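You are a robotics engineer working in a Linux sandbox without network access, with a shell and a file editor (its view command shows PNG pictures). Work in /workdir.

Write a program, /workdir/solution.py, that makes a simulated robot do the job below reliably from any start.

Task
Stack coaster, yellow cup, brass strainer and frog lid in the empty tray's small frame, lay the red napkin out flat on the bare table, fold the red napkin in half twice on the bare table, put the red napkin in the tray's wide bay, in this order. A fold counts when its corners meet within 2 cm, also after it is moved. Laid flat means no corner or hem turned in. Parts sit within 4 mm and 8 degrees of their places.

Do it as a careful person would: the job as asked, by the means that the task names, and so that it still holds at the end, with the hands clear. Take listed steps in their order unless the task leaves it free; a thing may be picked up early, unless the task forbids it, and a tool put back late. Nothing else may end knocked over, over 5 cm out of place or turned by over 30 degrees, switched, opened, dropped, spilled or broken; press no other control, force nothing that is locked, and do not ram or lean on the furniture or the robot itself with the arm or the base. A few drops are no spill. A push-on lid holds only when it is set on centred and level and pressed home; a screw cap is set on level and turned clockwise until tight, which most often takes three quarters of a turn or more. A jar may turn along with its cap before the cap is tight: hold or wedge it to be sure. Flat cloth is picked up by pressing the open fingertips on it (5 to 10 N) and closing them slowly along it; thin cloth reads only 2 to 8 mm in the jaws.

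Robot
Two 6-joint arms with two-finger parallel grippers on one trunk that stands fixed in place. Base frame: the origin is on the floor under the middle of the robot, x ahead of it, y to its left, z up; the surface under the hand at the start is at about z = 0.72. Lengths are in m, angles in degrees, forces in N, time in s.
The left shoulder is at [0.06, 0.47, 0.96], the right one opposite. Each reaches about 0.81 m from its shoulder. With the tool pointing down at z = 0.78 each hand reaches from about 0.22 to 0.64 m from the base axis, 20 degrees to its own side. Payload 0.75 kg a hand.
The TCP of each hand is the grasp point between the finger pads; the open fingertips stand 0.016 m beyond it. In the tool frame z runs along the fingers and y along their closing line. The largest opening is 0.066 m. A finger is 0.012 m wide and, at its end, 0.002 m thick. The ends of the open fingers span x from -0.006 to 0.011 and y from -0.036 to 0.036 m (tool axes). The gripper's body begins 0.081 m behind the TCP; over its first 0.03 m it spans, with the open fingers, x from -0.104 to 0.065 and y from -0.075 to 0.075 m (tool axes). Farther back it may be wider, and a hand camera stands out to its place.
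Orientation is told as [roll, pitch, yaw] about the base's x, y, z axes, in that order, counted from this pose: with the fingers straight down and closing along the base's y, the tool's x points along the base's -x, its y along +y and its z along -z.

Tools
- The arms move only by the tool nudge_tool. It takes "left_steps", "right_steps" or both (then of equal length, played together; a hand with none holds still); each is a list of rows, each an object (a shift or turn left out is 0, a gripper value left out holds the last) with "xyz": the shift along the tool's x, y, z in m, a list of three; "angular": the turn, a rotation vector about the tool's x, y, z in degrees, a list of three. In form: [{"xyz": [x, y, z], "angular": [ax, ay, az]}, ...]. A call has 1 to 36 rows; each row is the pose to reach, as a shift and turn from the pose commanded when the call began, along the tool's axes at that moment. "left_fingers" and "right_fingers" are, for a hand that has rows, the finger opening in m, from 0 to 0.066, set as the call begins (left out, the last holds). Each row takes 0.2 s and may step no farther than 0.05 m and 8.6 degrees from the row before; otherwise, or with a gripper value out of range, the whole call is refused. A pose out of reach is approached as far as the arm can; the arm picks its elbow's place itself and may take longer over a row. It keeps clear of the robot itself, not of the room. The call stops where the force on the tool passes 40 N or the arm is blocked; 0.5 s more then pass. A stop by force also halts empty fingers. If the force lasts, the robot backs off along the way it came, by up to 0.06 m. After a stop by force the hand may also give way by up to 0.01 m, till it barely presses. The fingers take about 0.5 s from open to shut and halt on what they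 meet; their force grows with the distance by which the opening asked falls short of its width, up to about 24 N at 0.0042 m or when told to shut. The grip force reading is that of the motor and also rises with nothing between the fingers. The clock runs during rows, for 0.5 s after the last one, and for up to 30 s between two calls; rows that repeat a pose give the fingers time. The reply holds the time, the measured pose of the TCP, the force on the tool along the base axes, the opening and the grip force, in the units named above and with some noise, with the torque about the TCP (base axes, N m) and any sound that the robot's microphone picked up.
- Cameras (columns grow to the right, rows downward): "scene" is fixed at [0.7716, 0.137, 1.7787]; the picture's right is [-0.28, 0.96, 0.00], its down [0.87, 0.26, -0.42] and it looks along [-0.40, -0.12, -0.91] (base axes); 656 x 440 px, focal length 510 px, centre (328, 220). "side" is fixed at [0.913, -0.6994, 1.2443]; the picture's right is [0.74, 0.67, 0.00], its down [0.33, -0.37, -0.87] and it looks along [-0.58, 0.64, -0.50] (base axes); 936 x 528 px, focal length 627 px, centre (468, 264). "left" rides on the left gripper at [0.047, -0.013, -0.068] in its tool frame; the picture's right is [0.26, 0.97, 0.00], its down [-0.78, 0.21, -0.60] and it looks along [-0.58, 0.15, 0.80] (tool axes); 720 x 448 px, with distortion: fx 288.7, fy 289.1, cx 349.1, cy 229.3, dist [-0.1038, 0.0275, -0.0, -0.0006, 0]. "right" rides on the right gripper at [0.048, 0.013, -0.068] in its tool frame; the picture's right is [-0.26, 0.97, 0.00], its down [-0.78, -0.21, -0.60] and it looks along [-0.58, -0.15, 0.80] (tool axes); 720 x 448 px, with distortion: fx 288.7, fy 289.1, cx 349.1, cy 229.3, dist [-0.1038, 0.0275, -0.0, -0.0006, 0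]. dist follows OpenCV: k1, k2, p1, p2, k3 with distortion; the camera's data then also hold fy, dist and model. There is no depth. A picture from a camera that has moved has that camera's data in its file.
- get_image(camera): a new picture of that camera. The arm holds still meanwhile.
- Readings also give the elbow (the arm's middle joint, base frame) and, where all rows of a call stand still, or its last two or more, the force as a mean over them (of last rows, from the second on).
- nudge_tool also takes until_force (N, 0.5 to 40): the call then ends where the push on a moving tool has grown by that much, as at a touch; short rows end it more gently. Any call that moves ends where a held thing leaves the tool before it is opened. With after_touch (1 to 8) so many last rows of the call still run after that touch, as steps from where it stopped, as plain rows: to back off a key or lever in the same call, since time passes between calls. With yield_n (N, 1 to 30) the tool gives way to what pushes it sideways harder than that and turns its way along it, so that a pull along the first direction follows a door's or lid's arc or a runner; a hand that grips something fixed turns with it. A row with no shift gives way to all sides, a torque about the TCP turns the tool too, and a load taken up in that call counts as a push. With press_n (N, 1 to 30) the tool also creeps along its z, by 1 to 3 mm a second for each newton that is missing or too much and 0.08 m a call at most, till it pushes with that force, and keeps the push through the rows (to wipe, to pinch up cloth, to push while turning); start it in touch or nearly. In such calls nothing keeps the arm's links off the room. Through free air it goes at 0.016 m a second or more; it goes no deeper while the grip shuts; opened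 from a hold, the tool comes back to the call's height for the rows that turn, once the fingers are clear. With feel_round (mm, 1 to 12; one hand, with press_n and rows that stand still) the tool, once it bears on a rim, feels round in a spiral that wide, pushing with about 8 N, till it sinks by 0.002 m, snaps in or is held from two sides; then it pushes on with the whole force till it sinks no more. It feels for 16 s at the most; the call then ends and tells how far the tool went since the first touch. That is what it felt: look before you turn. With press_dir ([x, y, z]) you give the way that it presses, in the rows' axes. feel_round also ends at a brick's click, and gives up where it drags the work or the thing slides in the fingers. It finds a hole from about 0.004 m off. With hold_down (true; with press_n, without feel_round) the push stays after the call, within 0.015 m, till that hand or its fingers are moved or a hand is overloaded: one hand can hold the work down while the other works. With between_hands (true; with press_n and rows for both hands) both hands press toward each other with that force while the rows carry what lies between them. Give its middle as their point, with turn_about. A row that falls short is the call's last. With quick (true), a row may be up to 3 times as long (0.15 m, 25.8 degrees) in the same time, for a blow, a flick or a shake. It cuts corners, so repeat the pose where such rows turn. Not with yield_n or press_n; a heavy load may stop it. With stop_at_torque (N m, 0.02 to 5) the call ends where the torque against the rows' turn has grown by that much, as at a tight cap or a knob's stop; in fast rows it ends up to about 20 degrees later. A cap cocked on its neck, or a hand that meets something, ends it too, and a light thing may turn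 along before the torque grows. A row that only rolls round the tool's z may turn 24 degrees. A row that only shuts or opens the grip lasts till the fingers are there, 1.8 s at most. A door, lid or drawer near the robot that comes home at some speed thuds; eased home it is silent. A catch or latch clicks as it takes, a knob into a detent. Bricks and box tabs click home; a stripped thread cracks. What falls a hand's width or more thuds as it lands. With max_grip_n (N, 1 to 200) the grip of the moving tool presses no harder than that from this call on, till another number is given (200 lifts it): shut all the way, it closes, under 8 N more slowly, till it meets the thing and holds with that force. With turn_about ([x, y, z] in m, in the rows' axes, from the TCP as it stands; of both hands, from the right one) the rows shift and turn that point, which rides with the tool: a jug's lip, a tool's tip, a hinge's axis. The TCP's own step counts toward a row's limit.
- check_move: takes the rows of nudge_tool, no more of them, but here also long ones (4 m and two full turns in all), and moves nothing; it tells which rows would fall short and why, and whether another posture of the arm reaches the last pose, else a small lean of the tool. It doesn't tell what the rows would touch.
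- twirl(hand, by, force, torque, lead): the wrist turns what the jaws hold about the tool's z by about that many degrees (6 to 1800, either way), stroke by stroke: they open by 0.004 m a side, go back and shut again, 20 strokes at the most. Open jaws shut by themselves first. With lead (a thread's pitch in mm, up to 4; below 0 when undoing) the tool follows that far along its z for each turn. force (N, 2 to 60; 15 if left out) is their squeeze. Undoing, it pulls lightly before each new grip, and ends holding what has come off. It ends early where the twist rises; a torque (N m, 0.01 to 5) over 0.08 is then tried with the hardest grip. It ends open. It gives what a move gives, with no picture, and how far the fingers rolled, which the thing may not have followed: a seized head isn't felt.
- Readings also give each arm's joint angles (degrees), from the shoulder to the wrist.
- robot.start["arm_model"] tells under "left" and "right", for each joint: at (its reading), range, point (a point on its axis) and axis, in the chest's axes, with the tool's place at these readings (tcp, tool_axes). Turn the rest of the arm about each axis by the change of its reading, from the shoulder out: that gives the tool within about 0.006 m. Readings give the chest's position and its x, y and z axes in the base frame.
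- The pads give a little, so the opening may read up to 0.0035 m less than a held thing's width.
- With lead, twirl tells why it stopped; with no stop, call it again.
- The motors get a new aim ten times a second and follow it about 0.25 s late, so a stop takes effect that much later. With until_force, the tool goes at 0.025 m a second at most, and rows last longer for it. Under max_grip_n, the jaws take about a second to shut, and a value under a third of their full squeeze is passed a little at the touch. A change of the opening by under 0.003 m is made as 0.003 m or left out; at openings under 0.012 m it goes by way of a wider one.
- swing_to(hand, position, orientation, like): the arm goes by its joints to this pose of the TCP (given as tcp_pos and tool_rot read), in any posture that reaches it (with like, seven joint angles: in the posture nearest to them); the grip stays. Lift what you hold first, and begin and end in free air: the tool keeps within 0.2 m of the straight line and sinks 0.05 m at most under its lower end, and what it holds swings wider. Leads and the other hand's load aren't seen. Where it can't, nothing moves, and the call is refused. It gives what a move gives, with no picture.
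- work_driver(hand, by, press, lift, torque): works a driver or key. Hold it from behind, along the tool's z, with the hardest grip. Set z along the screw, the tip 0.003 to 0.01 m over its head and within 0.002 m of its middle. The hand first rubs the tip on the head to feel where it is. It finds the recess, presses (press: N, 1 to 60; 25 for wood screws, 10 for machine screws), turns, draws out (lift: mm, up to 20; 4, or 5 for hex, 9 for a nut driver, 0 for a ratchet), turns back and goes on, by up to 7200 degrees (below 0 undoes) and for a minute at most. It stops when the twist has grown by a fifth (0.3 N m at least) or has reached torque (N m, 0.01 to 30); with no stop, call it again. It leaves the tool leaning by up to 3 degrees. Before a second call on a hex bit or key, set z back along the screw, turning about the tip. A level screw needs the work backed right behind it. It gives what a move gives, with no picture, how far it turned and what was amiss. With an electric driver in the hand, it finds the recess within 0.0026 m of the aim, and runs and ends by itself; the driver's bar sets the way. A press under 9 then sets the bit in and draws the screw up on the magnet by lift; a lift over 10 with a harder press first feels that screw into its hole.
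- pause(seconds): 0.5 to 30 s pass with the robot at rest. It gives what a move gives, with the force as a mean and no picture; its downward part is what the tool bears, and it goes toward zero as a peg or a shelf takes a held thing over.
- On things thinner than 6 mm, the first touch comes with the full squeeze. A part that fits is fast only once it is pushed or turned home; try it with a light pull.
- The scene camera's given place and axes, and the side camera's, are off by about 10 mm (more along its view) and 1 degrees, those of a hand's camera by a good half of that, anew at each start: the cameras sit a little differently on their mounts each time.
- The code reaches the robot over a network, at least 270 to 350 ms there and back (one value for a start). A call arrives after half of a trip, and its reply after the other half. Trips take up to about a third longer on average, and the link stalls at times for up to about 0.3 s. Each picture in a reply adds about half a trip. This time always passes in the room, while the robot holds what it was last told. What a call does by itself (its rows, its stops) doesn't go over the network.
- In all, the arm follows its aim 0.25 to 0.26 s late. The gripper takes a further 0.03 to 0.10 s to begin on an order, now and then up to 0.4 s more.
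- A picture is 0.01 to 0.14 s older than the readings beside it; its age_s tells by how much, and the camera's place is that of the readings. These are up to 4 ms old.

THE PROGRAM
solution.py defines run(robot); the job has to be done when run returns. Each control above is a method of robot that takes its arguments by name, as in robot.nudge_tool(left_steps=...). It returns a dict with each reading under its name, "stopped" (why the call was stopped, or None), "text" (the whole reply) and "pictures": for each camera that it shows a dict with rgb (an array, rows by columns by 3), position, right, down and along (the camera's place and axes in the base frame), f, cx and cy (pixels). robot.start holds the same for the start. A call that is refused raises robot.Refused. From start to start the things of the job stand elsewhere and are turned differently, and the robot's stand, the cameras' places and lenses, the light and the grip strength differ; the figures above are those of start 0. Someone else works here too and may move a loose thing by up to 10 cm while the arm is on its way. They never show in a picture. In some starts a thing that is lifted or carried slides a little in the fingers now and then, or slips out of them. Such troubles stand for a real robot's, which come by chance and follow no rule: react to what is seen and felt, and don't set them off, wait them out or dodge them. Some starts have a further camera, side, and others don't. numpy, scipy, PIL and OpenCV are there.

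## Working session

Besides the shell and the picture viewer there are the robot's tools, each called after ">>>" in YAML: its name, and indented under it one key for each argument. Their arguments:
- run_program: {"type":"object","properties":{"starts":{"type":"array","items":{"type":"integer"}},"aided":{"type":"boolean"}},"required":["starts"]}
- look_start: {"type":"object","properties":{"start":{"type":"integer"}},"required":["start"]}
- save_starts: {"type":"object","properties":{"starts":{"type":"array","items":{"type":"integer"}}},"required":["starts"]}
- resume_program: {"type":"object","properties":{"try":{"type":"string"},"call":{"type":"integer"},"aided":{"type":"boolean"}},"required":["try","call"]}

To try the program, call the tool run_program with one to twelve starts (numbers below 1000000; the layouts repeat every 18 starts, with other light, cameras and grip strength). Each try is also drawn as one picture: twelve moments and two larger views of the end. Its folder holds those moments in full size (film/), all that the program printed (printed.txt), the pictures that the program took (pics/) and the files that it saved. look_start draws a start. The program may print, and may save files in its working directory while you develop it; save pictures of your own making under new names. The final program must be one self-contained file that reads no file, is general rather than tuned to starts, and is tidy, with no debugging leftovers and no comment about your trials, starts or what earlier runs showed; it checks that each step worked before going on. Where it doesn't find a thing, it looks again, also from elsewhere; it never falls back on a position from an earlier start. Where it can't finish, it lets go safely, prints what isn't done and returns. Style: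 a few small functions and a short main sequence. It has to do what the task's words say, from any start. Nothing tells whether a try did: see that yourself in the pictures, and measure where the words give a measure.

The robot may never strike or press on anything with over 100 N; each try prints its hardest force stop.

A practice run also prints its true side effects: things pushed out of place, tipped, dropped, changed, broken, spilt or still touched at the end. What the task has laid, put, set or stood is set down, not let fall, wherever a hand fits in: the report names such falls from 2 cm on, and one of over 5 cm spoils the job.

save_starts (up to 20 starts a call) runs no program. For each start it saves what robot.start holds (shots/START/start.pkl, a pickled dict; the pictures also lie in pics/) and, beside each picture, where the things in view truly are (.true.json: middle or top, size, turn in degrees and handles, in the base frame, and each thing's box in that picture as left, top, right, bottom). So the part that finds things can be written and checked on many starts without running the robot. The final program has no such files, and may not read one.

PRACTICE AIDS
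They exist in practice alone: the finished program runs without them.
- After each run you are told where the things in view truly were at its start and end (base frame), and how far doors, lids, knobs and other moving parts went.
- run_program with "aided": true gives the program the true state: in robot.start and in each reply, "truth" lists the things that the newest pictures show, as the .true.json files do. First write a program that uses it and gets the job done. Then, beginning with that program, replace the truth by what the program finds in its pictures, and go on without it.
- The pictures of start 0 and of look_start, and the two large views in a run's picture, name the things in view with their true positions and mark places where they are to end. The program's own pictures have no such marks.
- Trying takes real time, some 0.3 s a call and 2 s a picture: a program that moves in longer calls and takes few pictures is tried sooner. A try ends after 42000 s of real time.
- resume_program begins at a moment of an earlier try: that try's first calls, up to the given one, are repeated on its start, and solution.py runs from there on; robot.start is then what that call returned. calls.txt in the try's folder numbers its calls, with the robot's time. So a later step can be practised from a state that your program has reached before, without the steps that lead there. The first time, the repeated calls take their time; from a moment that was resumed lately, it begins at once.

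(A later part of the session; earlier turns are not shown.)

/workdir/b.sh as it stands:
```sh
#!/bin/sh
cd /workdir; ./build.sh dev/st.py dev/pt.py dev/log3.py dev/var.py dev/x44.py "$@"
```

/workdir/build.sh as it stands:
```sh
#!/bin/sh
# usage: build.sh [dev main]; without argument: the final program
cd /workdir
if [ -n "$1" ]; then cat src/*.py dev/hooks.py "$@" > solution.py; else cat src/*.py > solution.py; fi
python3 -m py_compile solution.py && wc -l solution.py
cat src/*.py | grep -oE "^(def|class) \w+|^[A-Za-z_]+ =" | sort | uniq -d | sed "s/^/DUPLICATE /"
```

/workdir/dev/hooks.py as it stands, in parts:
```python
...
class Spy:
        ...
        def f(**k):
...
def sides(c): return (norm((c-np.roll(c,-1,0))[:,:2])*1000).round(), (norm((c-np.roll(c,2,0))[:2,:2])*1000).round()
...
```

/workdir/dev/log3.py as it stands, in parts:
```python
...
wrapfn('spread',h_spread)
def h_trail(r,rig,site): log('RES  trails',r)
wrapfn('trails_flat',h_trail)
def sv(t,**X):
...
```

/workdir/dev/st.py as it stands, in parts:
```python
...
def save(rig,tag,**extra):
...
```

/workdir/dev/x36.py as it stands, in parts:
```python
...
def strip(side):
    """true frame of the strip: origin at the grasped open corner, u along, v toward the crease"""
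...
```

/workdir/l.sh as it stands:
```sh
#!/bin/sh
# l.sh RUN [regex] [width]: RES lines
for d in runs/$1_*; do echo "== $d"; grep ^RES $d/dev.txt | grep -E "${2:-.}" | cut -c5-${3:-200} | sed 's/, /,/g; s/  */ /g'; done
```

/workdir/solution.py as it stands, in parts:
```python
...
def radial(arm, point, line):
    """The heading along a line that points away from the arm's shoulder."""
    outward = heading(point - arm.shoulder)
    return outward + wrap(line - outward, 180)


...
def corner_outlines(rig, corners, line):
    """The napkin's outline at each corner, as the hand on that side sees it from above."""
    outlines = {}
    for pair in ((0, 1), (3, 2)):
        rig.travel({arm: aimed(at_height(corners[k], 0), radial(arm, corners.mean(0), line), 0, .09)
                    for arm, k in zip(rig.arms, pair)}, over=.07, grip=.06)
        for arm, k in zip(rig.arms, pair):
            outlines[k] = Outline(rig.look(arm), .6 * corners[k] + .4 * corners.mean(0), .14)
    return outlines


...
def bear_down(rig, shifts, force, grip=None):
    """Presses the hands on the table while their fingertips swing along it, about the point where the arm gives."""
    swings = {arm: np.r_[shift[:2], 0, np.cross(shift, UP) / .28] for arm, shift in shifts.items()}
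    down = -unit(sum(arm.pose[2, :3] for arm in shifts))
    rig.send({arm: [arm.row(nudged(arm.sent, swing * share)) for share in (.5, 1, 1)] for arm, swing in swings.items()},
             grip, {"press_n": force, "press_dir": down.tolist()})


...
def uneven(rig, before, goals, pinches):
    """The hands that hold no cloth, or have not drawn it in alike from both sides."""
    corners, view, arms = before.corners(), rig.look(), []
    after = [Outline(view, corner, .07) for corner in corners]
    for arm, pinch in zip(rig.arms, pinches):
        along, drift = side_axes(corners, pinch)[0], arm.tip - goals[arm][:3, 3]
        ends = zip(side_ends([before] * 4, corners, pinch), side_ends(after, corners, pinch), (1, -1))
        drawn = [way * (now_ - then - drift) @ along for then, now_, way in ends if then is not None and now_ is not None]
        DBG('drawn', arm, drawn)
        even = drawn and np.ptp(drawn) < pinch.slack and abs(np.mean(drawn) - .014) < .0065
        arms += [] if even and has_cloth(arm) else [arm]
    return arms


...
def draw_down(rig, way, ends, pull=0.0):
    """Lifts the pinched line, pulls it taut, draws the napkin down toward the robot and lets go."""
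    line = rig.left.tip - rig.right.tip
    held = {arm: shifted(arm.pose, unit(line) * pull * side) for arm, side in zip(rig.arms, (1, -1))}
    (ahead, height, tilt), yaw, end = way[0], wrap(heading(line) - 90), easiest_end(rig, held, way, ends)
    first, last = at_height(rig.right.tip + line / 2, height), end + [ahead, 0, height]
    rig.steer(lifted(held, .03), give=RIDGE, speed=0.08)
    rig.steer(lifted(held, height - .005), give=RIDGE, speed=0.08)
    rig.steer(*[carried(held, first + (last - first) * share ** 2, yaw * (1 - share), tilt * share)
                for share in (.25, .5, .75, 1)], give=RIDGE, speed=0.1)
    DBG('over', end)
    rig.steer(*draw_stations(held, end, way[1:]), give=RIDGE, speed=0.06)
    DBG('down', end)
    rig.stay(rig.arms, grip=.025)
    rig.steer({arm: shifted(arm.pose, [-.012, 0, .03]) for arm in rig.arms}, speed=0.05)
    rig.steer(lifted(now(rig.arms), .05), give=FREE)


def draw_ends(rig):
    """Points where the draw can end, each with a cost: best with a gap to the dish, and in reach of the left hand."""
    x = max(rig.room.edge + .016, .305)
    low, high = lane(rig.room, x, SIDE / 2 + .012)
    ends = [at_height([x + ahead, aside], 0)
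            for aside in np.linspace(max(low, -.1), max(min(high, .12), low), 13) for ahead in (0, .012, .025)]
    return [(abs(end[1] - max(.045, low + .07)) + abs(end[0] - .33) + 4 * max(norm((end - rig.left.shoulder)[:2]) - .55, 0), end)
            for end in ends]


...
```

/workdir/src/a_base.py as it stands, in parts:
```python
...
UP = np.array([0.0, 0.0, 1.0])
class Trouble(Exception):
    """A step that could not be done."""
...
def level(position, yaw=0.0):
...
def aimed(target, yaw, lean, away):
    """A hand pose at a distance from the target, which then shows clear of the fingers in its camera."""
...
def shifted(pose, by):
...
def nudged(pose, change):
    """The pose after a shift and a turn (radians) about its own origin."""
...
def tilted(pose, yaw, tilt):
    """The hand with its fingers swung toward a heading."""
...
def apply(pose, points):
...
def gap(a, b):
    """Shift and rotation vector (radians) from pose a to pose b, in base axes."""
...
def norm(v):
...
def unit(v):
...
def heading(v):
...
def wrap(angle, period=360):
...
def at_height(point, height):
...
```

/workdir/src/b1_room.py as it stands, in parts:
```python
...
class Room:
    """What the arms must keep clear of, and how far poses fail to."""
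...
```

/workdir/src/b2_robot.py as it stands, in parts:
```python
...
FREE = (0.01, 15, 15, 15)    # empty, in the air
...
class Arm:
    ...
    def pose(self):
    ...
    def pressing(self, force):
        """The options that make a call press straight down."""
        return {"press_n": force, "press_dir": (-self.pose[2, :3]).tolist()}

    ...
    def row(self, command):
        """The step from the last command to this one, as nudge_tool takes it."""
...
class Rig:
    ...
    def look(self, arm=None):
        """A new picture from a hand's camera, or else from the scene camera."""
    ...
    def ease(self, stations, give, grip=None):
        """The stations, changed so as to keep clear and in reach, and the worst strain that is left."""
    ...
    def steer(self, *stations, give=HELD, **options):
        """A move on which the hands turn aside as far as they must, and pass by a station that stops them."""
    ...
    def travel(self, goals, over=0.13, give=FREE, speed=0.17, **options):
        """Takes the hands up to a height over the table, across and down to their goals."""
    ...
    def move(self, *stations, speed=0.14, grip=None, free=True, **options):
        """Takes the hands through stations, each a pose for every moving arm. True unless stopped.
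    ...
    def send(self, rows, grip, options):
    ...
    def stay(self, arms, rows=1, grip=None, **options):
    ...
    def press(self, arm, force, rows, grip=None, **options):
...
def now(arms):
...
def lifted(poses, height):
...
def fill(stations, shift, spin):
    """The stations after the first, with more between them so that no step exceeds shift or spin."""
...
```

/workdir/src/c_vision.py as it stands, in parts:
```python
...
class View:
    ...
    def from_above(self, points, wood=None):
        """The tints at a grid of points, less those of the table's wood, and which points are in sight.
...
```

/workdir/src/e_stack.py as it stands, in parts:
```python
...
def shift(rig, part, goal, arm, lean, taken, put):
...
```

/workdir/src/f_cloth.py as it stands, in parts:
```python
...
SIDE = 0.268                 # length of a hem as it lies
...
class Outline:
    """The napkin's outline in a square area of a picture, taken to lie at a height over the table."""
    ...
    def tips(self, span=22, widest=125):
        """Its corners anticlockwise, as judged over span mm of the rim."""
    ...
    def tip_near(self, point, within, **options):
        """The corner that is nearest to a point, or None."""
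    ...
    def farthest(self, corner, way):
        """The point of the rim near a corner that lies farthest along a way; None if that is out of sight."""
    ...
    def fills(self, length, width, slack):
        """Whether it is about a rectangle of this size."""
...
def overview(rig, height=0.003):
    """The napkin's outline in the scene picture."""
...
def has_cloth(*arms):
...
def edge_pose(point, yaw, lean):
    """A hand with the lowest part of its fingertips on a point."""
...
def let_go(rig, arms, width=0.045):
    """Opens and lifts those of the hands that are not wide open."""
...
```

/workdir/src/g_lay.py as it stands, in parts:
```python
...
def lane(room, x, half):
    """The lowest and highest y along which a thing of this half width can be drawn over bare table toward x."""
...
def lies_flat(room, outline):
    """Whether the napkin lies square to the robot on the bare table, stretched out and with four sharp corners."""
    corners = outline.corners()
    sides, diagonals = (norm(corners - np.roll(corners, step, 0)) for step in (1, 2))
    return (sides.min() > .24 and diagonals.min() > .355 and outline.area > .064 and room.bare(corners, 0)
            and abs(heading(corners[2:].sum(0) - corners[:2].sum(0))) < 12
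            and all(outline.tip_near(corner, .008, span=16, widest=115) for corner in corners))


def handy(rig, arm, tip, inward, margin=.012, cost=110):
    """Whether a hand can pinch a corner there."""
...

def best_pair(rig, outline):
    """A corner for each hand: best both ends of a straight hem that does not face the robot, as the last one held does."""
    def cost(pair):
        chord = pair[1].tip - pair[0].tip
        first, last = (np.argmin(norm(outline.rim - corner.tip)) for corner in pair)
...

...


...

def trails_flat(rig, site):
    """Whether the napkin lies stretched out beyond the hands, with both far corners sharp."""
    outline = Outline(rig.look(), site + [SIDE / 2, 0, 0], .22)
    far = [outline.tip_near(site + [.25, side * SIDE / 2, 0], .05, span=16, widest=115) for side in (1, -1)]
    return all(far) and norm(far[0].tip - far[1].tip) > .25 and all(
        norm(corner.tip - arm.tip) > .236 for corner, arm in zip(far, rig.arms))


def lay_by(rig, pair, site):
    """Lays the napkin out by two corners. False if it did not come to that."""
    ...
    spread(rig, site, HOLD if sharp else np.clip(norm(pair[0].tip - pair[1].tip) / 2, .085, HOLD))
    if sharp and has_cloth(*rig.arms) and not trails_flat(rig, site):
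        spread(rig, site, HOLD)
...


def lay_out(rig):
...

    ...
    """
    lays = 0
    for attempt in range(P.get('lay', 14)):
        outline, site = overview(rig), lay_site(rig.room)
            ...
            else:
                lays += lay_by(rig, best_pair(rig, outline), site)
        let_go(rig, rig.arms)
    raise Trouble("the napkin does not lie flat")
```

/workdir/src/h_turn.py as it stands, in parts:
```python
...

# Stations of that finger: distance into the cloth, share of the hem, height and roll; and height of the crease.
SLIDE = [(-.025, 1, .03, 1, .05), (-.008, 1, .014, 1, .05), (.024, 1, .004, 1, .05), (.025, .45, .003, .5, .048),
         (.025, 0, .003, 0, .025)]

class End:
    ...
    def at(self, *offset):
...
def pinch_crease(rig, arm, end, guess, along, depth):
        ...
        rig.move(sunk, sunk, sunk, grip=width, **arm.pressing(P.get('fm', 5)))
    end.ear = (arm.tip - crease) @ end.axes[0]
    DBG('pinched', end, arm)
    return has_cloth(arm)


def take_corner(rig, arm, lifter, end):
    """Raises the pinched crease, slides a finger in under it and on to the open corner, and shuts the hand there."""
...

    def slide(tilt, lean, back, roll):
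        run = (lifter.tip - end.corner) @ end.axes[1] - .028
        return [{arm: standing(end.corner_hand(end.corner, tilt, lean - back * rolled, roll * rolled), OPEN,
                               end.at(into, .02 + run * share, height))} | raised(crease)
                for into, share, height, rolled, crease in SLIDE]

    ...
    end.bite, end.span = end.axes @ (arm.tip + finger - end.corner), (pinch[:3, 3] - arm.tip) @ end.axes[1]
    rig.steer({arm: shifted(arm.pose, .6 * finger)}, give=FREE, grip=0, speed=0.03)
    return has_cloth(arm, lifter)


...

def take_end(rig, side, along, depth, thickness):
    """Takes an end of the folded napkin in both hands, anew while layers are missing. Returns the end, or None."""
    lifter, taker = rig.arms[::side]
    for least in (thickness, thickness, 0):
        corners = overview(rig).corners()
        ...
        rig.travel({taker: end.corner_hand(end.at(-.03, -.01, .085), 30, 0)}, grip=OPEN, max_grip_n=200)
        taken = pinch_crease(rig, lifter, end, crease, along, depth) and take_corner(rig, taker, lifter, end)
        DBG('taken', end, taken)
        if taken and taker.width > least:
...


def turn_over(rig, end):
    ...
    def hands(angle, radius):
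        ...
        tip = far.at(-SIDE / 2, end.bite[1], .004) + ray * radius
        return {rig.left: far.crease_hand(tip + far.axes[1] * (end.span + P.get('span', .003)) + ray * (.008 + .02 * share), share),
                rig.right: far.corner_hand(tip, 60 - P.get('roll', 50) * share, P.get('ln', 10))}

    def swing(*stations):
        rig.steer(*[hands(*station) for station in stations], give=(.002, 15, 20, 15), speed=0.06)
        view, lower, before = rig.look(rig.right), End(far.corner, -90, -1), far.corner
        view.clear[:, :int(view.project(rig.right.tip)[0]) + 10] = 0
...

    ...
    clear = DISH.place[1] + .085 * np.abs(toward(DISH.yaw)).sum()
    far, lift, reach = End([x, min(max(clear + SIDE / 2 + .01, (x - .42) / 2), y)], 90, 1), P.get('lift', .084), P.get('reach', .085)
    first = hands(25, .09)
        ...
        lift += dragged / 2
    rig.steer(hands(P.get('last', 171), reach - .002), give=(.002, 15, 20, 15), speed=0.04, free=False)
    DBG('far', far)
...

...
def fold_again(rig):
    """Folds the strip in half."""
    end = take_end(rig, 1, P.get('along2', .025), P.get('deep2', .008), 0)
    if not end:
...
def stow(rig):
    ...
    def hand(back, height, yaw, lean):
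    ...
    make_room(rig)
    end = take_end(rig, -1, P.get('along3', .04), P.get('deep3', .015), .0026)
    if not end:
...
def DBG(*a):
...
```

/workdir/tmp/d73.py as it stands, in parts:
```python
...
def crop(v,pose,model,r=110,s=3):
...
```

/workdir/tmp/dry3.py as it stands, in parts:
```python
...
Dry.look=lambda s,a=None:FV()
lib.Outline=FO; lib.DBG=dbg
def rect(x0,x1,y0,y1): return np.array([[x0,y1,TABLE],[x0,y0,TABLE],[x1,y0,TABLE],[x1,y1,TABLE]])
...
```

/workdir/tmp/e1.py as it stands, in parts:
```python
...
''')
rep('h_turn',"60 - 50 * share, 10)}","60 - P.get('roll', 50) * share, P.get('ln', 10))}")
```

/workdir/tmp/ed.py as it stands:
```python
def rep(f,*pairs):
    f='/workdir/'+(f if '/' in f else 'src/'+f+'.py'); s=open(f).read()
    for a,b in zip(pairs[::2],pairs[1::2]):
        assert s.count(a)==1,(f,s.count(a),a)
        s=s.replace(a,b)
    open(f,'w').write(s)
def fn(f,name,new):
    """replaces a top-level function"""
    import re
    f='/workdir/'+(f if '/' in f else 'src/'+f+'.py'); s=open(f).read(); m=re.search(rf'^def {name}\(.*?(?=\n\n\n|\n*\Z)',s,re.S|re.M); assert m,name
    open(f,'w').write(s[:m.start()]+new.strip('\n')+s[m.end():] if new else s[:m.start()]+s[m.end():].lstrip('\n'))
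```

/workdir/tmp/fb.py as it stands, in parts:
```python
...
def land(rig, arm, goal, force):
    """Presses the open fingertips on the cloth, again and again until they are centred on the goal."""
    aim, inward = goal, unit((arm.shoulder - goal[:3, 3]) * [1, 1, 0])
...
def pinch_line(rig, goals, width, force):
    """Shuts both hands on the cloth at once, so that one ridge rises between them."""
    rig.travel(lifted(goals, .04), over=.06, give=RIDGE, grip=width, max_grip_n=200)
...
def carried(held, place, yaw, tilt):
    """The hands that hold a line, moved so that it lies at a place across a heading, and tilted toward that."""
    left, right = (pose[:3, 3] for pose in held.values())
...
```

```bash
cd /workdir && cat > src/h_fold.py <<'EOF'


# ---------------------------------------------------------------- the first fold
# The hands pinch both ends of the napkin's middle line and lift it by them. Then they draw it toward the robot
# and down, so that the two hanging halves come to lie on each other.
P = {}

RIDGE = (0.001, 20, 6, 3)    # how readily hands yield that hold this line
HEMS = ([0, 3], [1, 2])      # near and far corner of the left and the right hem
PINCH, PRESS = 0.033, 8      # finger opening and force with which the pinch begins
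# Stations of the draw: distance from its end, height, and tilt of the hands.
DRAW = [(.21, .15, 10), (.21, .125, 10), (.16, .095, 10), (.11, .08, 15), (.055, .055, 25), (0, .02, 35)]


def radial(arm, point, line):
    """The heading along a line that points away from the arm's shoulder."""
    outward = heading(point - arm.shoulder)
    return outward + wrap(line - outward, 180)


def hem_axes(corners, hem):
    """The directions along a hem, and out of the cloth there."""
    near, far = corners[hem]
    along = unit(far - near)
    return along, np.cross(along, UP) * np.sign(np.cross(along, UP) @ (near - corners.mean(0)))


def hem_ends(outlines, corners, hem):
    """Both ends of a hem, each in the outline for its corner; None where hidden."""
    along, out = hem_axes(corners, hem)
    return [outlines[k].farthest(corners[k], way * along + .3 * out) for k, way in zip(hem, (-1, 1))]


def corner_outlines(rig, corners):
    """The napkin's outline at each corner, as the hand on that side sees it from above."""
    outlines, line = {}, heading(corners[0] - corners[1])
    for pair in zip(*HEMS):
        rig.travel({arm: aimed(at_height(corners[k], 0), radial(arm, corners.mean(0), line), 0, .09)
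                    for arm, k in zip(rig.arms, pair)}, over=.07, grip=.06)
        for arm, k in zip(rig.arms, pair):
            outlines[k] = Outline(rig.look(arm), .6 * corners[k] + .4 * corners.mean(0), .14)
    return outlines


def hem_middle(outlines, corners, hem):
    """The point that is to be pinched, or None if the hem is not where it was."""
    (along, out), ends = hem_axes(corners, hem), hem_ends(outlines, corners, hem)
    if any(end is None for end in ends):
        return None
    middle = np.mean(ends, 0) - along * .001
    rim = np.vstack([outlines[k].rim[outlines[k].real] for k in hem]) - middle
    rim = rim[(np.abs(rim @ along) < .03) & (np.abs(rim @ out) < .035)]
    return at_height(middle + out * (np.median(rim @ out) - .012), .002) if len(rim) > 30 else None


def line_grips(rig, points):
    """Both hands' poses on two points: in reach, clear of each other and leaning inward a little."""
    leans, line = np.arange(-50, 51, 5), heading(points[0] - points[1])
    picks = np.indices((len(leans), len(leans))).reshape(2, -1)
    poses = {arm: np.array([edge_pose(point, radial(arm, np.mean(points, 0), line), lean) for lean in leans])[pick]
             for arm, point, pick in zip(rig.arms, points, picks)}
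    strain = rig.room.strain(poses, {arm: PINCH + .008 for arm in rig.arms}, rig.arms).max(1)
    best = np.argmin(((leans[picks] - 15) ** 2).sum(0) / 1e6 + strain)
    DBG('grips', leans[picks[:, best]], strain[best], points)
    return {arm: poses[arm][best] for arm in poses} if strain[best] < Room.MARGIN else None


def bear_down(rig, shifts, grip=None):
    """Presses the hands on the table while their fingertips swing along it, about the point where the arm gives."""
    swings = {arm: np.r_[shift[:2], 0, np.cross(shift, UP) / .28] for arm, shift in shifts.items()}
    down = -unit(sum(arm.pose[2, :3] for arm in shifts))
    rig.send({arm: [arm.row(nudged(arm.sent, swing * share)) for share in (.5, 1, 1)] for arm, swing in swings.items()},
             grip, {"press_n": PRESS, "press_dir": down.tolist()})


def land(rig, arm, goal):
    """Presses the open fingertips on the cloth, again and again until they are centred on the goal."""
    aim, inward = goal, unit((arm.shoulder - goal[:3, 3]) * [1, 1, 0])
    for attempt in range(4):
        for height in (.05, .03)[not attempt:]:
            rig.move(lifted({arm: aim}, height))
        rig.move({arm: aim}, speed=0.04, free=False)
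        bear_down(rig, {arm: inward * .0056})
        miss = (arm.tip - goal[:3, 3]) * [1, 1, 0]
        DBG('land', arm, goal)
        if abs(miss @ goal[:3, 1]) < .0015 and norm(miss) < .004:
            break
        aim = shifted(aim, -miss)


def iron(rig, arm, goal):
    """Presses flat the pleat that an earlier pinch has left."""
    for width in (.026, .004):
        rig.move(lifted({arm: goal}, .025), grip=width)
        rig.move({arm: goal}, speed=0.04, free=False)
        rig.press(arm, 10, 3)
        rig.move(lifted({arm: goal}, .04))
    rig.move(lifted({arm: goal}, .04), grip=PINCH)


def pinch_line(rig, goals, pleated):
    """Shuts both hands on the cloth at once, so that one ridge rises between them."""
    rig.travel(lifted(goals, .04), over=.06, give=RIDGE, grip=PINCH, max_grip_n=200)
    for arm in pleated:
        iron(rig, arm, goals[arm])
    DBG('before', goals, PINCH)
    for arm in sorted(goals, key=lambda arm: goals[arm][0, 3]):
        land(rig, arm, goals[arm])
    DBG('stage', goals, PINCH)
    for width in (PINCH - .008, PINCH - .016):
        bear_down(rig, {arm: (goals[arm][:3, 3] - arm.tip) * .8 for arm in goals}, width)
        DBG('stage', goals, PINCH)
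    rig.stay(rig.arms, grip=0)


def uneven(rig, before, goals):
    """The hands that hold no cloth, or have not drawn it in alike from both sides."""
    corners, view, arms = before.corners(), rig.look(), []
    after = [Outline(view, corner, .07) for corner in corners]
    for arm, hem in zip(rig.arms, HEMS):
        along, drift = hem_axes(corners, hem)[0], arm.tip - goals[arm][:3, 3]
        ends = zip(hem_ends([before] * 4, corners, hem), hem_ends(after, corners, hem), (1, -1))
        drawn = [way * ((new - old - drift) @ along + .002) for old, new, way in ends if old is not None and new is not None]
        DBG('drawn', arm, drawn)
        even = drawn and np.ptp(drawn) < .013 and abs(np.mean(drawn) - .014) < .008
        arms += [] if even and has_cloth(arm) else [arm]
    return arms


def pinch_middle(rig):
    """Pinches the napkin's middle line, anew while the pinch is uneven. Returns the line's length, or None."""
    pleated = []
    for attempt in range(3):
        outline = overview(rig)
        corners = outline.corners()
        outlines = corner_outlines(rig, corners)
        points = [hem_middle(outlines, corners, hem) for hem in HEMS]
        if goals := all(point is not None for point in points) and line_grips(rig, points):
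            pinch_line(rig, goals, pleated)
            pleated = uneven(rig, outline, goals)
            if not pleated or (attempt == 2 and has_cloth(*rig.arms)):
                return norm(points[0] - points[1])
            bear_down(rig, {arm: 0 * UP for arm in rig.arms}, PINCH)
            let_go(rig, rig.arms, PINCH)
    return None


def carried(held, place, yaw, tilt):
    """The hands that hold a line, moved so that it lies at a place across a heading, and tilted toward that."""
    left, right = (pose[:3, 3] for pose in held.values())
    motion = level(place, yaw) @ np.linalg.inv(level(at_height((left + right) / 2, 0), heading(left - right) - 90))
    return {arm: tilted(motion @ pose, yaw, tilt) for arm, pose in held.items()}


def draw_stations(held, end):
    return [carried(held, end + [ahead, 0, height], 0, tilt) for ahead, height, tilt in DRAW]


def draw_ends(rig):
    """Points where the draw can end, each with a cost: best with a gap to the dish, and in reach of the left hand."""
    x = max(rig.room.edge + .016, .305)
    low, high = lane(rig.room, x, SIDE / 2 + .012)
    ends = [at_height([x + ahead, aside], 0)
            for aside in np.linspace(max(low, -.1), max(min(high, .12), low), 13) for ahead in (0, .012, .025)]
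    return [(abs(end[1] - max(.045, low + .07)) + abs(end[0] - .33) + 4 * max(norm((end - rig.left.shoulder)[:2]) - .55, 0), end)
            for end in ends]


def easiest_end(rig, held):
    """The end of the draw for which the hands have to turn aside least."""
    def cost(option):
        stations = fill(draw_stations(held, option[1]), 0.04, 12)
        eased, strain = rig.ease(stations, RIDGE)
        twist = max(norm(gap(planned[arm], poses[arm])[1][::2]) for planned, poses in zip(stations, eased) for arm in held)
        return option[0] + 15 * strain + .2 * twist

    return min(draw_ends(rig), key=cost)[1]


def draw_down(rig, slack):
    """Lifts the pinched line, pulls it taut, draws the napkin down toward the robot and lets go."""
    line = rig.left.tip - rig.right.tip
    held = {arm: shifted(arm.pose, unit(line) * slack * side / 2) for arm, side in zip(rig.arms, (1, -1))}
    (ahead, height, tilt), yaw, end = DRAW[0], wrap(heading(line) - 90), easiest_end(rig, held)
    first, last = at_height(rig.right.tip + line / 2, height), end + [ahead, 0, height]
    rig.steer(lifted(held, .03), give=RIDGE, speed=0.08)
    rig.steer(lifted(held, height - .005), give=RIDGE, speed=0.08)
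    rig.steer(*[carried(held, first + (last - first) * share ** 2, yaw * (1 - share), tilt * share)
                for share in (.25, .5, .75, 1)], give=RIDGE, speed=0.1)
    rig.steer(*draw_stations(held, end)[1:], give=RIDGE, speed=0.06)
    DBG('down', end)
    rig.stay(rig.arms, grip=.025)
    rig.steer({arm: shifted(arm.pose, [-.012, 0, .03]) for arm in rig.arms}, speed=0.05)
    rig.steer(lifted(now(rig.arms), .05), give=FREE)


def fold_once(rig):
    """Folds the flat napkin in half. True if it then lies as a neat strip."""
    length = pinch_middle(rig)
    if not length:
        return False
    draw_down(rig, np.clip(P.get('taut', .266) - length, .01, .03))
    return overview(rig).fills(.283, .143, .018)
EOF
cd tmp && cat > e2.py <<'EOF'
from ed import *
rep('h_turn',"""# Stations of that finger: distance into the cloth, share of the hem, height and roll; and height of the crease.
SLIDE = [(-.025, 1, .03, 1, .05), (-.008, 1, .014, 1, .05), (.024, 1, .004, 1, .05), (.025, .45, .003, .5, .048),
         (.025, 0, .003, 0, .025)]""","""# Stations of that finger: shares of its depth and of the hem, height and share of its roll; and height of the crease.
SLIDE = [(-.9, 1, .03, 1, .05), (-.3, 1, .014, 1, .05), (.95, 1, .004, 1, .05), (1, .45, .003, .5, .048), (1, 0, .003, 0, .025)]""",
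"def take_corner(rig, arm, lifter, end):",'''def ear_length(view):
    """How far the cloth reaches up the lower finger of the open hand."""
    backs, across = np.meshgrid(np.arange(0, .05, .001), -np.sign(view.hand[2, 1]) * np.arange(.018, .04, .001))
    tints = view.from_above(apply(view.hand, np.dstack([0 * backs - .012, across, -backs])))[0]
    return .007 + .65 * backs[tints[..., 0] - tints[..., 1] > .2].max(initial=0)


def take_corner(rig, arm, lifter, end, bite):''',
"""        run = (lifter.tip - end.corner) @ end.axes[1] - .028""","""        run = (lifter.tip - end.corner) @ end.axes[1] - bite""",
"end.at(into, .02 + run * share, height))}","end.at(into * bite, bite - .007 + run * share, height))}",
"""    end.ear = (arm.tip - crease) @ end.axes[0]
""","",
"""    rig.steer({arm: shifted(arm.pose, .6 * finger)}""","""    end.ear = ear_length(rig.look(arm))
    rig.steer({arm: shifted(arm.pose, .6 * finger)}""",
"def take_end(rig, side, along, depth, thickness):","def take_end(rig, side, along, depth, bite, thickness):",
"take_corner(rig, taker, lifter, end)\n","take_corner(rig, taker, lifter, end, bite)\n",
"    for least in (thickness, thickness, 0):","    for least in (thickness, 0, 0):",
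"P.get('deep2', .008), 0)","P.get('deep2', .008), P.get('bite2', .028), 0)",
"P.get('deep3', .015), .0026)","P.get('deep3', .015), P.get('bite3', .035), P.get('thick', .0024))",
"(end.span + P.get('span', .003)) + ray * (.008 + .02 * share), share)","(end.span + P.get('span', -.004)) + ray * (end.ear - .012) * share, share)",
"60 - P.get('roll', 50) * share, P.get('ln', 10))}","60 - 50 * share, 10)}",
"P.get('lift', .084), P.get('reach', .085)","SIDE / 2 - end.ear - P.get('lift', .018), SIDE / 2 - end.ear - P.get('reach', .016)",
"give=(.002, 15, 20, 15), speed=0.06)\n    swing((25","give=(.002, 15, 20, 15), speed=0.06, free=False)\n    swing((25",
"hands(P.get('last', 171), reach - .002)","hands(P.get('last', 174), reach)",
)
fn('g_lay','best_pair','''def best_pair(rig, outline, tried):
    """A corner for each hand: best both ends of a straight hem, and not at places that have been tried."""
    def cost(pair):
        chord = pair[1].tip - pair[0].tip
        first, last = (np.argmin(norm(outline.rim - corner.tip)) for corner in pair)
        rim = np.roll(outline.rim, -first, 0)[:(last - first) % len(outline.rim) + 1]
        bulge, askew = np.abs(np.cross(rim - rim[0], unit(chord))).max(), wrap(heading(chord) + 90)
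        return (bulge + max(.19 - norm(chord), 0) + np.interp(askew, [-180, -105, 0, 105, 180], [.3, 0, 0, .005, .3])
                + sum(max(angle - 98, 0) / 600 - .02 * handy(rig, arm, tip, inward) for arm, (tip, inward, angle) in zip(rig.arms, pair))
                + sum(.15 for tips in tried if norm(tips - [corner.tip for corner in pair]).max() < .045))

    pairs = [pair for pair in permutations(outline.tips(widest=140), 2) if norm(pair[0].tip - pair[1].tip) > .12]
    if not pairs:
        raise Trouble("cannot see two corners of the napkin")
    return min(pairs, key=cost)
''')
EOF
python e2.py; cd ..; ./b.sh; python tmp/dry3.py | cut -c1-220; echo "dict(pics=0)" > dev/q.txt
```

```text
2165 solution.pyTraceback (most recent call last):
  File "/workdir/tmp/dry3.py", line 25, in <module>
    end=take_end(r,1,.025,.008,0); turn_over(r,end); OUT.append('off '+r.stat()); y=r.right.tip[1]-.008; park(r); OUT.append('\n    y%.3f'%y); r.reset()
TypeError: take_end() missing 1 required positional argument: 'thickness'
```

```bash
cd /workdir/tmp && cat > e3.py <<'EOF'
from ed import *
rep('h_turn',"(end.span + P.get('span', -.004)) + ray * (end.ear - .012) * share, share)","(end.span - .002 - .002 * share) + ray * (end.ear - .008) * share, share)")
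rep('g_lay',"diagonals.min() > .355","diagonals.min() > .346",
'''    """Whether the napkin lies stretched out beyond the hands, with both far corners sharp."""
    outline = Outline(rig.look(), site + [SIDE / 2, 0, 0], .22)
    far = [outline.tip_near(site + [.25, side * SIDE / 2, 0], .05, span=16, widest=115) for side in (1, -1)]
    return all(far) and norm(far[0].tip - far[1].tip) > .25 and all(
        norm(corner.tip - arm.tip) > .236 for corner, arm in zip(far, rig.arms))''',
'''    """Whether the napkin lies open beyond the hands, but with a far corner turned in."""
    outline = Outline(rig.look(), site + [SIDE / 2, 0, 0], .22)
    far = [outline.tip_near(site + [.25, side * SIDE / 2, 0], .04, span=16, widest=115) for side in (1, -1)]
    return any(far) and not all(far)''',
"def trails_flat(","def trails_curled(",
"    if sharp and has_cloth(*rig.arms) and not trails_flat(rig, site):","    if sharp and has_cloth(*rig.arms) and trails_curled(rig, site):",
"    lays = 0\n","    lays, tried = 0, []\n",
"""                lays += lay_by(rig, best_pair(rig, outline), site)
""","""                pair = best_pair(rig, outline, tried)
                tried.append(np.array([corner.tip for corner in pair]))
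                if lay_by(rig, pair, site):
                    lays, tried = lays + 1, [site + np.outer([1, -1], [0, SIDE / 2, 0])]
""")
EOF
python e3.py; cd ..; sed -i "s/wrapfn('trails_flat'/wrapfn('trails_curled'/; s/RES  trails'/RES  curled'/" dev/log3.py; sed -i "s/take_end(r,1,.025,.008,0)/take_end(r,1,.025,.008,.028,0)/; s/^lib.Outline=FO;/lib.ear_length=lambda v:.03; lib.Outline=FO;/" tmp/dry3.py; ./b.sh; python tmp/dry3.py | cut -c1-220
```

```text
2167 solution.py
0 [0.33  0.027] | pin hd-90 t40>-32 | sli hd-26 t58>96 | sli | sli | far | far | far | far | off | 
    y0.014 | pin hd-270 t38>25 | sli hd26 t58>-96 | sli | sli | up | lay | lay | lay | off
1 [0.33  0.024] | pin hd-90 t40>-32 | sli hd-22 t50>96 | sli | sli | far | far | far | far | off | 
    y0.014 | pin hd-270 t38>25 | sli hd26 t58>-96 | sli | sli | up | lay | lay | lay | off
2 [0.373 0.042] | pin hd-90 t44>-30 | sli hd-26 t58>92 | sli | sli | far | far | far | far | off | 
    y0.036 | pin hd-270 t42>23 | sli hd26 t58>-92 | sli | sli | up | lay | lay | lay | off
3 [0.335 0.078] | pin hd-90 t40>-32 | sli hd-24 t54>96 | sli | sli | far | far | far | far | off | 
    y0.019 | pin hd-270 t38>25 | sli hd26 t58>-96 | sli | sli | up | lay | lay | lay | off
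4 [0.33  0.024] | pin hd-90 t40>-32 | sli hd-26 t58>96 | sli | sli | far | far | far | far | off | 
    y0.014 | pin hd-270 t38>25 | sli hd26 t58>-96 | sli | sli | up | lay | lay | lay | off
5 [0.33  0.055] | pin hd-90 t40>-32 | sli hd-24 t54>96 | sli | sli | far | far | far | far | off | 
    y0.014 | pin hd-270 t38>25 | sli hd26 t58>-96 | sli | sli | up | lay | lay | lay | off
6 [0.33  0.024] | pin hd-90 t40>-32 | sli hd-24 t54>96 | sli | sli | far | far | far | far | off | 
    y0.014 | pin hd-270 t38>25 | sli hd26 t58>-96 | sli | sli | up | lay | lay | lay | off
7 [0.33  0.025] | pin hd-90 t40>-32 | sli hd-24 t54>96 | sli | sli | far | far | far | far | off | 
    y0.014 | pin hd-270 t38>25 | sli hd26 t58>-96 | sli | sli | up | lay | lay | lay | off
8 [0.33  0.025] | pin hd-90 t40>-32 | sli hd-26 t58>96 | sli | sli | far | far | far | far | off | 
    y0.014 | pin hd-270 t38>25 | sli hd26 t58>-96 | sli | sli | up | lay | lay | lay | off
9 [ 0.305 -0.073] | pin hd-90 t45>-54 | sli hd-24 t54>92 | sli | sli | far | far | far | far | off | 
    y0.002 | pin hd-270 t30>10 | sli hd24 t54>-96 | sli | sli | up | lay | lay | lay | off
10 [ 0.305 -0.075] | pin hd-90 t45>-54 | sli hd-24 t54>92 | sli | sli | far | far | far | far | off | 
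    y0.002 | pin hd-270 t30>10 | sli hd24 t54>-96 | sli | sli | up | lay | lay | lay | off
11 [0.33 0.12] | pin hd-90 t38>-25 | sli hd-21 t50>108 | sli | sli | far | far | far | far | off | 
    y0.070 | pin hd-270 t40>32 | sli hd26 t58>-96 | sli | sli | up | lay | lay | lay | off
12 [0.373 0.12 ] | pin hd-90 t42>-23 | sli hd-26 t58>92 | sli | sli | far | far | far | far | off | 
    y0.055 | pin hd-270 t42>23 | sli hd26 t58>-92 | sli | sli | up | lay | lay | lay | off
13 [0.33 0.12] | pin hd-90 t38>-25 | sli hd-24 t54>96 | sli | sli | far | far | far | far | off | 
    y0.036 | pin hd-270 t38>25 | sli hd26 t58>-96 | sli | sli | up | lay | lay | lay | off
14 [0.33  0.114] | pin hd-90 t38>-25 | sli hd-24 t54>96 | sli | sli | far | far | far | far | off | 
    y0.022 | pin hd-270 t38>25 | sli hd26 t58>-96 | sli | sli | up | lay | lay | lay | off
15 [0.335 0.076] | pin hd-90 t40>-32 | sli hd-24 t54>96 | sli | sli | far | far | far | far | off | 
    y0.017 | pin hd-270 t38>25 | sli hd26 t58>-96 | sli | sli | up | lay | lay | lay | off
16 [ 0.305 -0.026] | pin hd-90 t36>-36 | sli hd-24 t54>96 | sli | sli | far | far | far | far | off | 
    y0.002 | pin hd-270 t31>19 | sli hd26 t63>-109 | sli | sli | up | lay | lay | lay | off
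17 [0.33  0.041] | pin hd-90 t40>-32 | sli hd-26 t58>96 | sli | sli | far | far | far | far | off | 
    y0.014 | pin hd-270 t38>25 | sli hd26 t58>-96 | sli | sli | up | lay | lay | lay | off
```

```bash
cd /workdir/tmp && cat > e4.py <<'EOF'
from ed import *
rep('g_lay',"sum(.15 for tips","sum(.06 for tips",
"""                    lays, tried = lays + 1, [site + np.outer([1, -1], [0, SIDE / 2, 0])]
""","""                    tried.append(np.array([arm.tip for arm in rig.arms]))
                    lays += 1
""")
EOF
python e4.py; cd ..; ./b.sh
```

```text
2168 solution.py
```

>>> resume_program:
  try: "runs/203_start86"
  call: 228
  aided: true

```text
start 86: the program ran to its end; ended at 633 s after 98 calls; force stops 0; side effects: none; picture: runs/209_start86/film.png
truly, at the start (base frame, m): wooden coaster middle [0.545, 0.385, 0.728], turned -138.0 degrees; yellow guest cup middle [0.568, 0.152, 0.745], turned 175.0 degrees; brass strainer middle [0.452, 0.167, 0.736], turned -127.0 degrees; frog lid middle [0.362, 0.115, 0.737], turned -78.0 degrees; red napkin middle [0.384, -0.202, 0.738], its own corners [[0.315, -0.122, 0.749], [0.299, -0.259, 0.748], [0.456, -0.283, 0.725], [0.464, -0.133, 0.73]], 31% lying open; bare table top [0.493, 0.14, 0.72], turned -90.0 degrees; tray's wide bay top [0.385, 0.464, 0.726], turned -90.0 degrees; bamboo dish middle [0.387, -0.203, 0.731], turned -94.0 degrees; guest tray middle [0.385, 0.42, 0.728], turned -90.0 degrees; spare wooden slat middle [0.692, 0.485, 0.886], turned -90.0 degrees
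truly, at the end (base frame, m): wooden coaster middle [0.385, 0.323, 0.734], turned -90.0 degrees; yellow guest cup middle [0.385, 0.322, 0.765], turned -133.0 degrees; brass strainer middle [0.385, 0.322, 0.784], turned -115.0 degrees; frog lid middle [0.385, 0.322, 0.811], turned -47.0 degrees; red napkin middle [0.404, 0.459, 0.73], its own corners [[0.467, 0.372, 0.734], [0.459, 0.373, 0.727], [0.444, 0.394, 0.735], [0.451, 0.39, 0.729]], 28% lying open; bare table top [0.493, 0.14, 0.72], turned -90.0 degrees; tray's wide bay top [0.385, 0.461, 0.726], turned -90.0 degrees; bamboo dish middle [0.387, -0.203, 0.731], turned -94.0 degrees; guest tray middle [0.385, 0.417, 0.728], turned -90.0 degrees
truly, parts that move: tea scale tare button slides from 0 (shut) to 2 (open) mm: -0 at the start, -0 to -0 on the way, -0 at the end
```

```bash
cd /workdir; ./l.sh 209 '.' 260
```

```text
== runs/209_start86
Q dict(pics=0)
P {'pics': 0}
 overview 0.0364 [139,287] 0 0.91 [136,273,125,282] (0.51,0.737)
 overview 0.0365 [139,287] 0 0.91 [138,271,125,282] (0.51,0.737)
end 1 [446,-59] 89 [[276,-7,1],[286,-9,7],[7,-5,9],[0,-3,7]]
 crease [-18,127]
 pinched 0.002 hd-91 t41>-32 [1,110,7] moved [[3,-5,1],[3,-4,1]]
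 sight ([-1,-12],[[10,2,10],[3,4,7]])
 slide hd-4 t56>128 [64,72,-14] [-5,104,16] [[2,2,8],[-5,4,6]]
 slide hd1 t55>126 [65,68,-13] [27,104,7] [[2,2,8],[-6,5,7]]
 slide hd-1 t49>97 [72,45,-18] [29,25,-1] [[13,-1,28],[8,-1,28]]
 taken True [0.002,0.002] [[-12,5,-31],[-12,3,-36]] [30,25,97,38]
 sight ([-19,-54],[[8,5,1],[0,0,7]])
 far [508,49] c [[-8,5,1],[0,0,7],[-209,74,103],[-211,79,105]] tips [[-196,174,73],[-189,79,76]] ['hd-36 t35>-37','hd0 t45>76'] [0.002,0.002]
 sight ([-14,4],[[10,3,1],[0,1,7]])
 far [504,64] c [[-10,3,1],[0,1,7],[-123,16,98],[-126,20,102]] tips [[-101,112,87],[-112,22,67]] ['hd5 t32>-35','hd0 t28>68'] [0.002,0.002]
 sight ([-1,0],[[10,3,1],[0,2,8]])
 far [505,65] c [[-10,3,1],[0,2,8],[-63,20,56],[-65,22,60]] tips [[-36,121,37],[-58,24,24]] ['hd42 t33>-35','hd-0 t17>53'] [0.002,0.002]
 far [505,65] c [[-10,3,1],[0,2,10],[-59,24,43],[-61,25,48]] tips [[-25,118,17],[-55,26,12]] ['hd49 t32>-31','hd1 t19>44'] [0.002,0.002]
 off [502,60] [[-1,-5,1],[0,5,9],[-22,-43,42],[-20,-64,37]] tip [-24,-50,11]
 off [502,60] [[-1,-5,1],[1,5,6],[-10,-6,4],[-7,-8,4]] tip [-19,-10,14]
 overview 0.0184 [139,145] -3 0.91 [136,132,136,141] (0.26,0.74)
F2 True 3D 15 xy 15 [[3,-1,1],[5,9,6],[-6,-2,4],[-3,-4,4]]
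state t2 276
 overview 0.0184 [139,145] -3 0.91 [136,132,134,141] (0.26,0.74)
 overview 0.0184 [139,145] -3 0.91 [136,132,134,141] (0.26,0.74)
room 3D 15 xy 15 [[3,-1,1],[5,9,6],[-6,-2,4],[-3,-4,4]] [112,-360,4]
 overview 0.0184 [139,145] -3 0.91 [136,132,134,141] (0.26,0.74)
end -1 [501,61] -94 [[6,0,1],[-4,-2,6],[7,9,4],[9,5,4]]
 crease [7,138]
 pinched 0.0027 hd87 t44>26 [41,111,5] moved [[6,-16,0],[6,-17,0],[6,-17,0],[6,-15,0]]
 sight ([0,-20],[[11,3,1],[1,2,6],[13,12,4],[16,11,4]])
 slide hd42 t53>-84 [96,37,-18] [-10,113,17] [[11,4,1],[1,1,5],[13,12,4],[16,11,4]]
 slide hd42 t52>-83 [98,33,-16] [31,112,6] [[11,4,1],[1,2,5],[13,13,4],[16,12,4]]
 slide hd-3 t57>-82 [90,38,-36] [34,25,3] [[19,-3,12],[13,-4,23],[21,9,16],[24,10,16]]
 taken True [0.003,0.002] [[-27,7,-14],[-30,-1,-25],[-15,1,-17],[-13,-1,-13]] [35,25,106,35]
 carry up 0.003 hd-49 t29>-48 [26,-449,193] [[-28,5,-14],[-30,1,-24],[-15,0,-15],[-13,-1,-10]]
 carry lay 0.003 hd-135 t30>-137 [-102,128,202] [[-30,7,-15],[-33,3,-25],[-15,0,-18],[-13,-1,-13]]
 carry lay 0.003 hd-125 t25>-127 [-32,59,98] [[-30,6,-16],[-34,2,-26],[-15,0,-18],[-13,-1,-14]]
 carry lay 0.003 hd-100 t15>-99 [33,-5,29] [[-30,5,-17],[-32,-1,-28],[-15,-1,-18],[-13,-1,-13]]
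 off [421,391] [[5,-2,53],[-5,2,62],[4,10,45],[4,8,41]] tip [-1,20,29]
 off [464,372] [[-4,1,7],[4,-1,14],[-12,18,9],[-19,22,15]] tip [-3,30,31]
 overview 0.0204 [151,152] -11 0.89 [124,138,146,148] (0.28,0.748)
STOW 3D 31 xy 31 [[4,-9,7],[12,-10,14],[-4,8,9],[-11,12,15]] box [-60,-89] [99,80] (0.28,0.748)
```

```bash
cd /workdir; python - <<'EOF'
import glob
from PIL import Image
F=sorted(glob.glob('runs/209_start86/pics/*_side.png'))+sorted(glob.glob('runs/209_start86/pics/*_scene.png'))
print([f.split('/')[-1] for f in sorted(glob.glob('runs/209_start86/pics/*.png'))][-40:])
EOF
python tmp/ev.py 209 86 '(pinched|slide|taken|carry|off)' '7 8 10 11 12 13 14 15 17' 'side|scene' 0 3 '(330,30,730,320)'
```

```text
['285_side.png', '287_right.png', '289_side.png', '291_side.png', '293_side.png', '294_right.png', '296_side.png', '300_right.png', '301_side.png', '303_right.png', '304_side.png', '306_right.png', '307_side.png', '309_side.png', '311_side.png', '313_side.png', '318_scene.png', '319_side.png', '321_scene.png', '322_scene.png', '323_side.png', '324_scene.png', '325_side.png', '328_right.png', '337_side.png', '339_left.png', '342_side.png', '344_side.png', '346_side.png', '347_left.png', '349_side.png', '354_side.png', '359_side.png', '361_side.png', '363_side.png', '365_side.png', '367_side.png', '370_scene.png', '371_scene.png', '372_side.png']
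```

View /workdir/tmp/v.png

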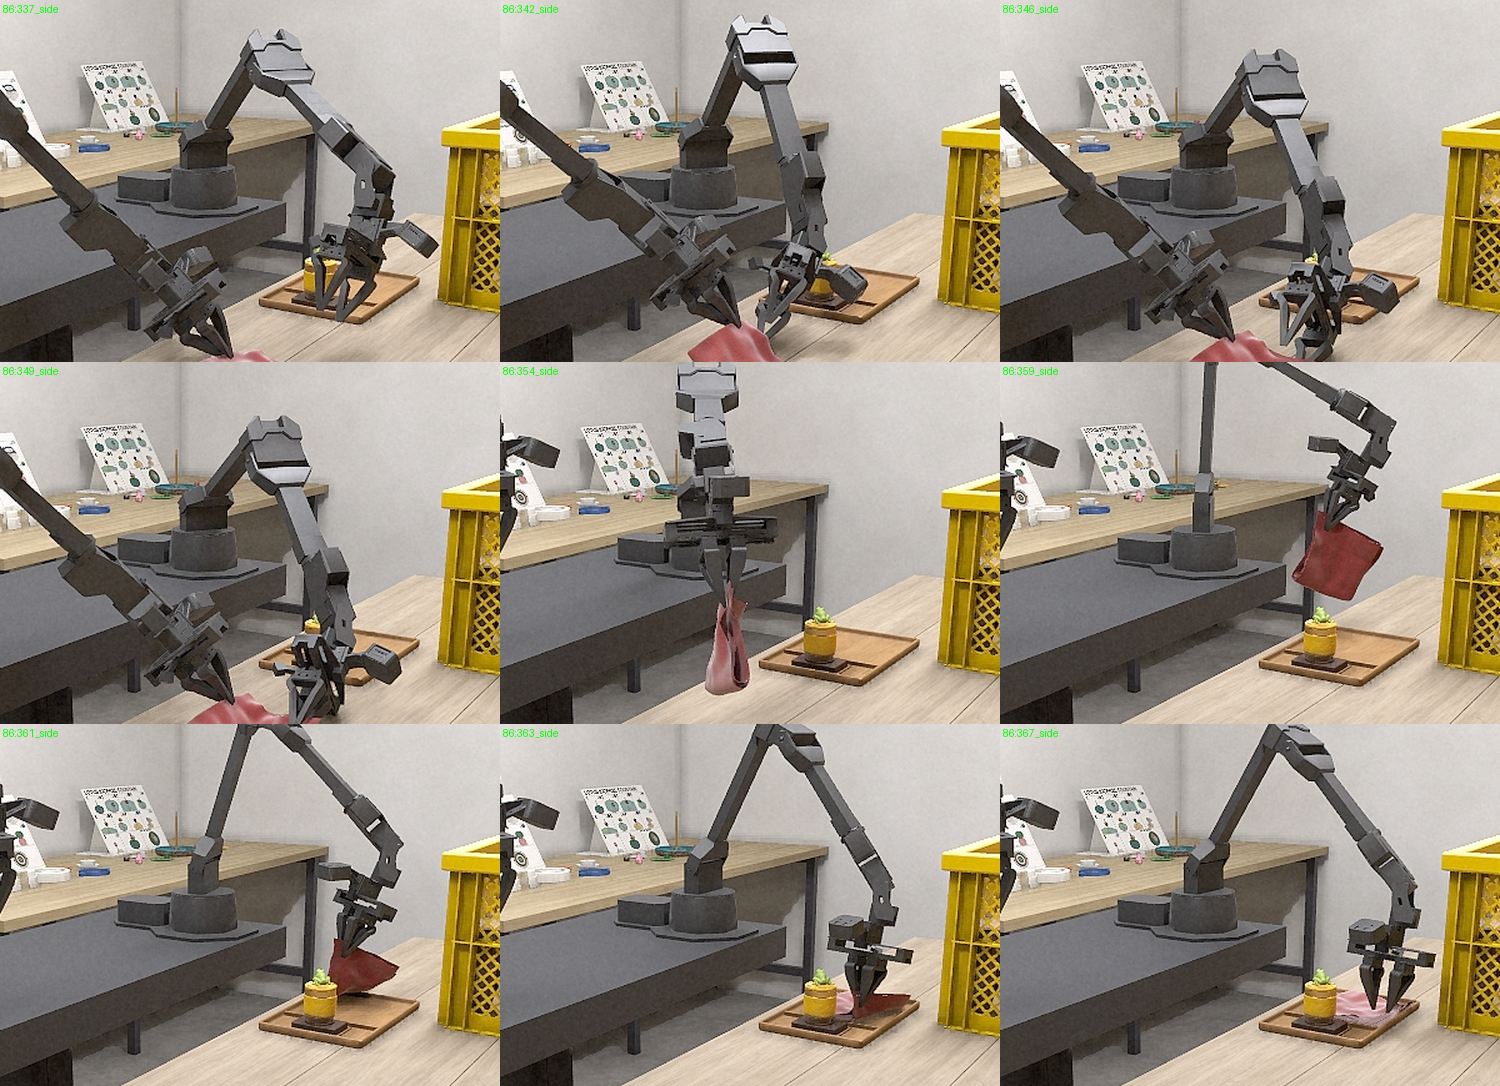

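```bash
cd /workdir; python - <<'EOF'
import glob,numpy as np
from PIL import Image
d='runs/209_start86/'
ims=[Image.open(f).convert('RGB').resize((450,450),Image.LANCZOS) for f in sorted(glob.glob(d+'top*.png'))]
ims+=[Image.open(d+'pics/347_left.png').convert('RGB').crop((200,0,648,448)).resize((450,450))]
ims+=[Image.open(d+f'pics/{n}_side.png').convert('RGB').crop((530,170,680,320)).resize((450,450),Image.LANCZOS) for n in (363,365,372)]
W=Image.new('RGB',(1350,900))
for i,m in enumerate(ims): W.paste(Image.fromarray(((np.asarray(m)/255.)**.75*255).astype('uint8')),(i%3*450,i//3*450))
W.save('tmp/v.png')
EOF
```

```text
(no output)
```

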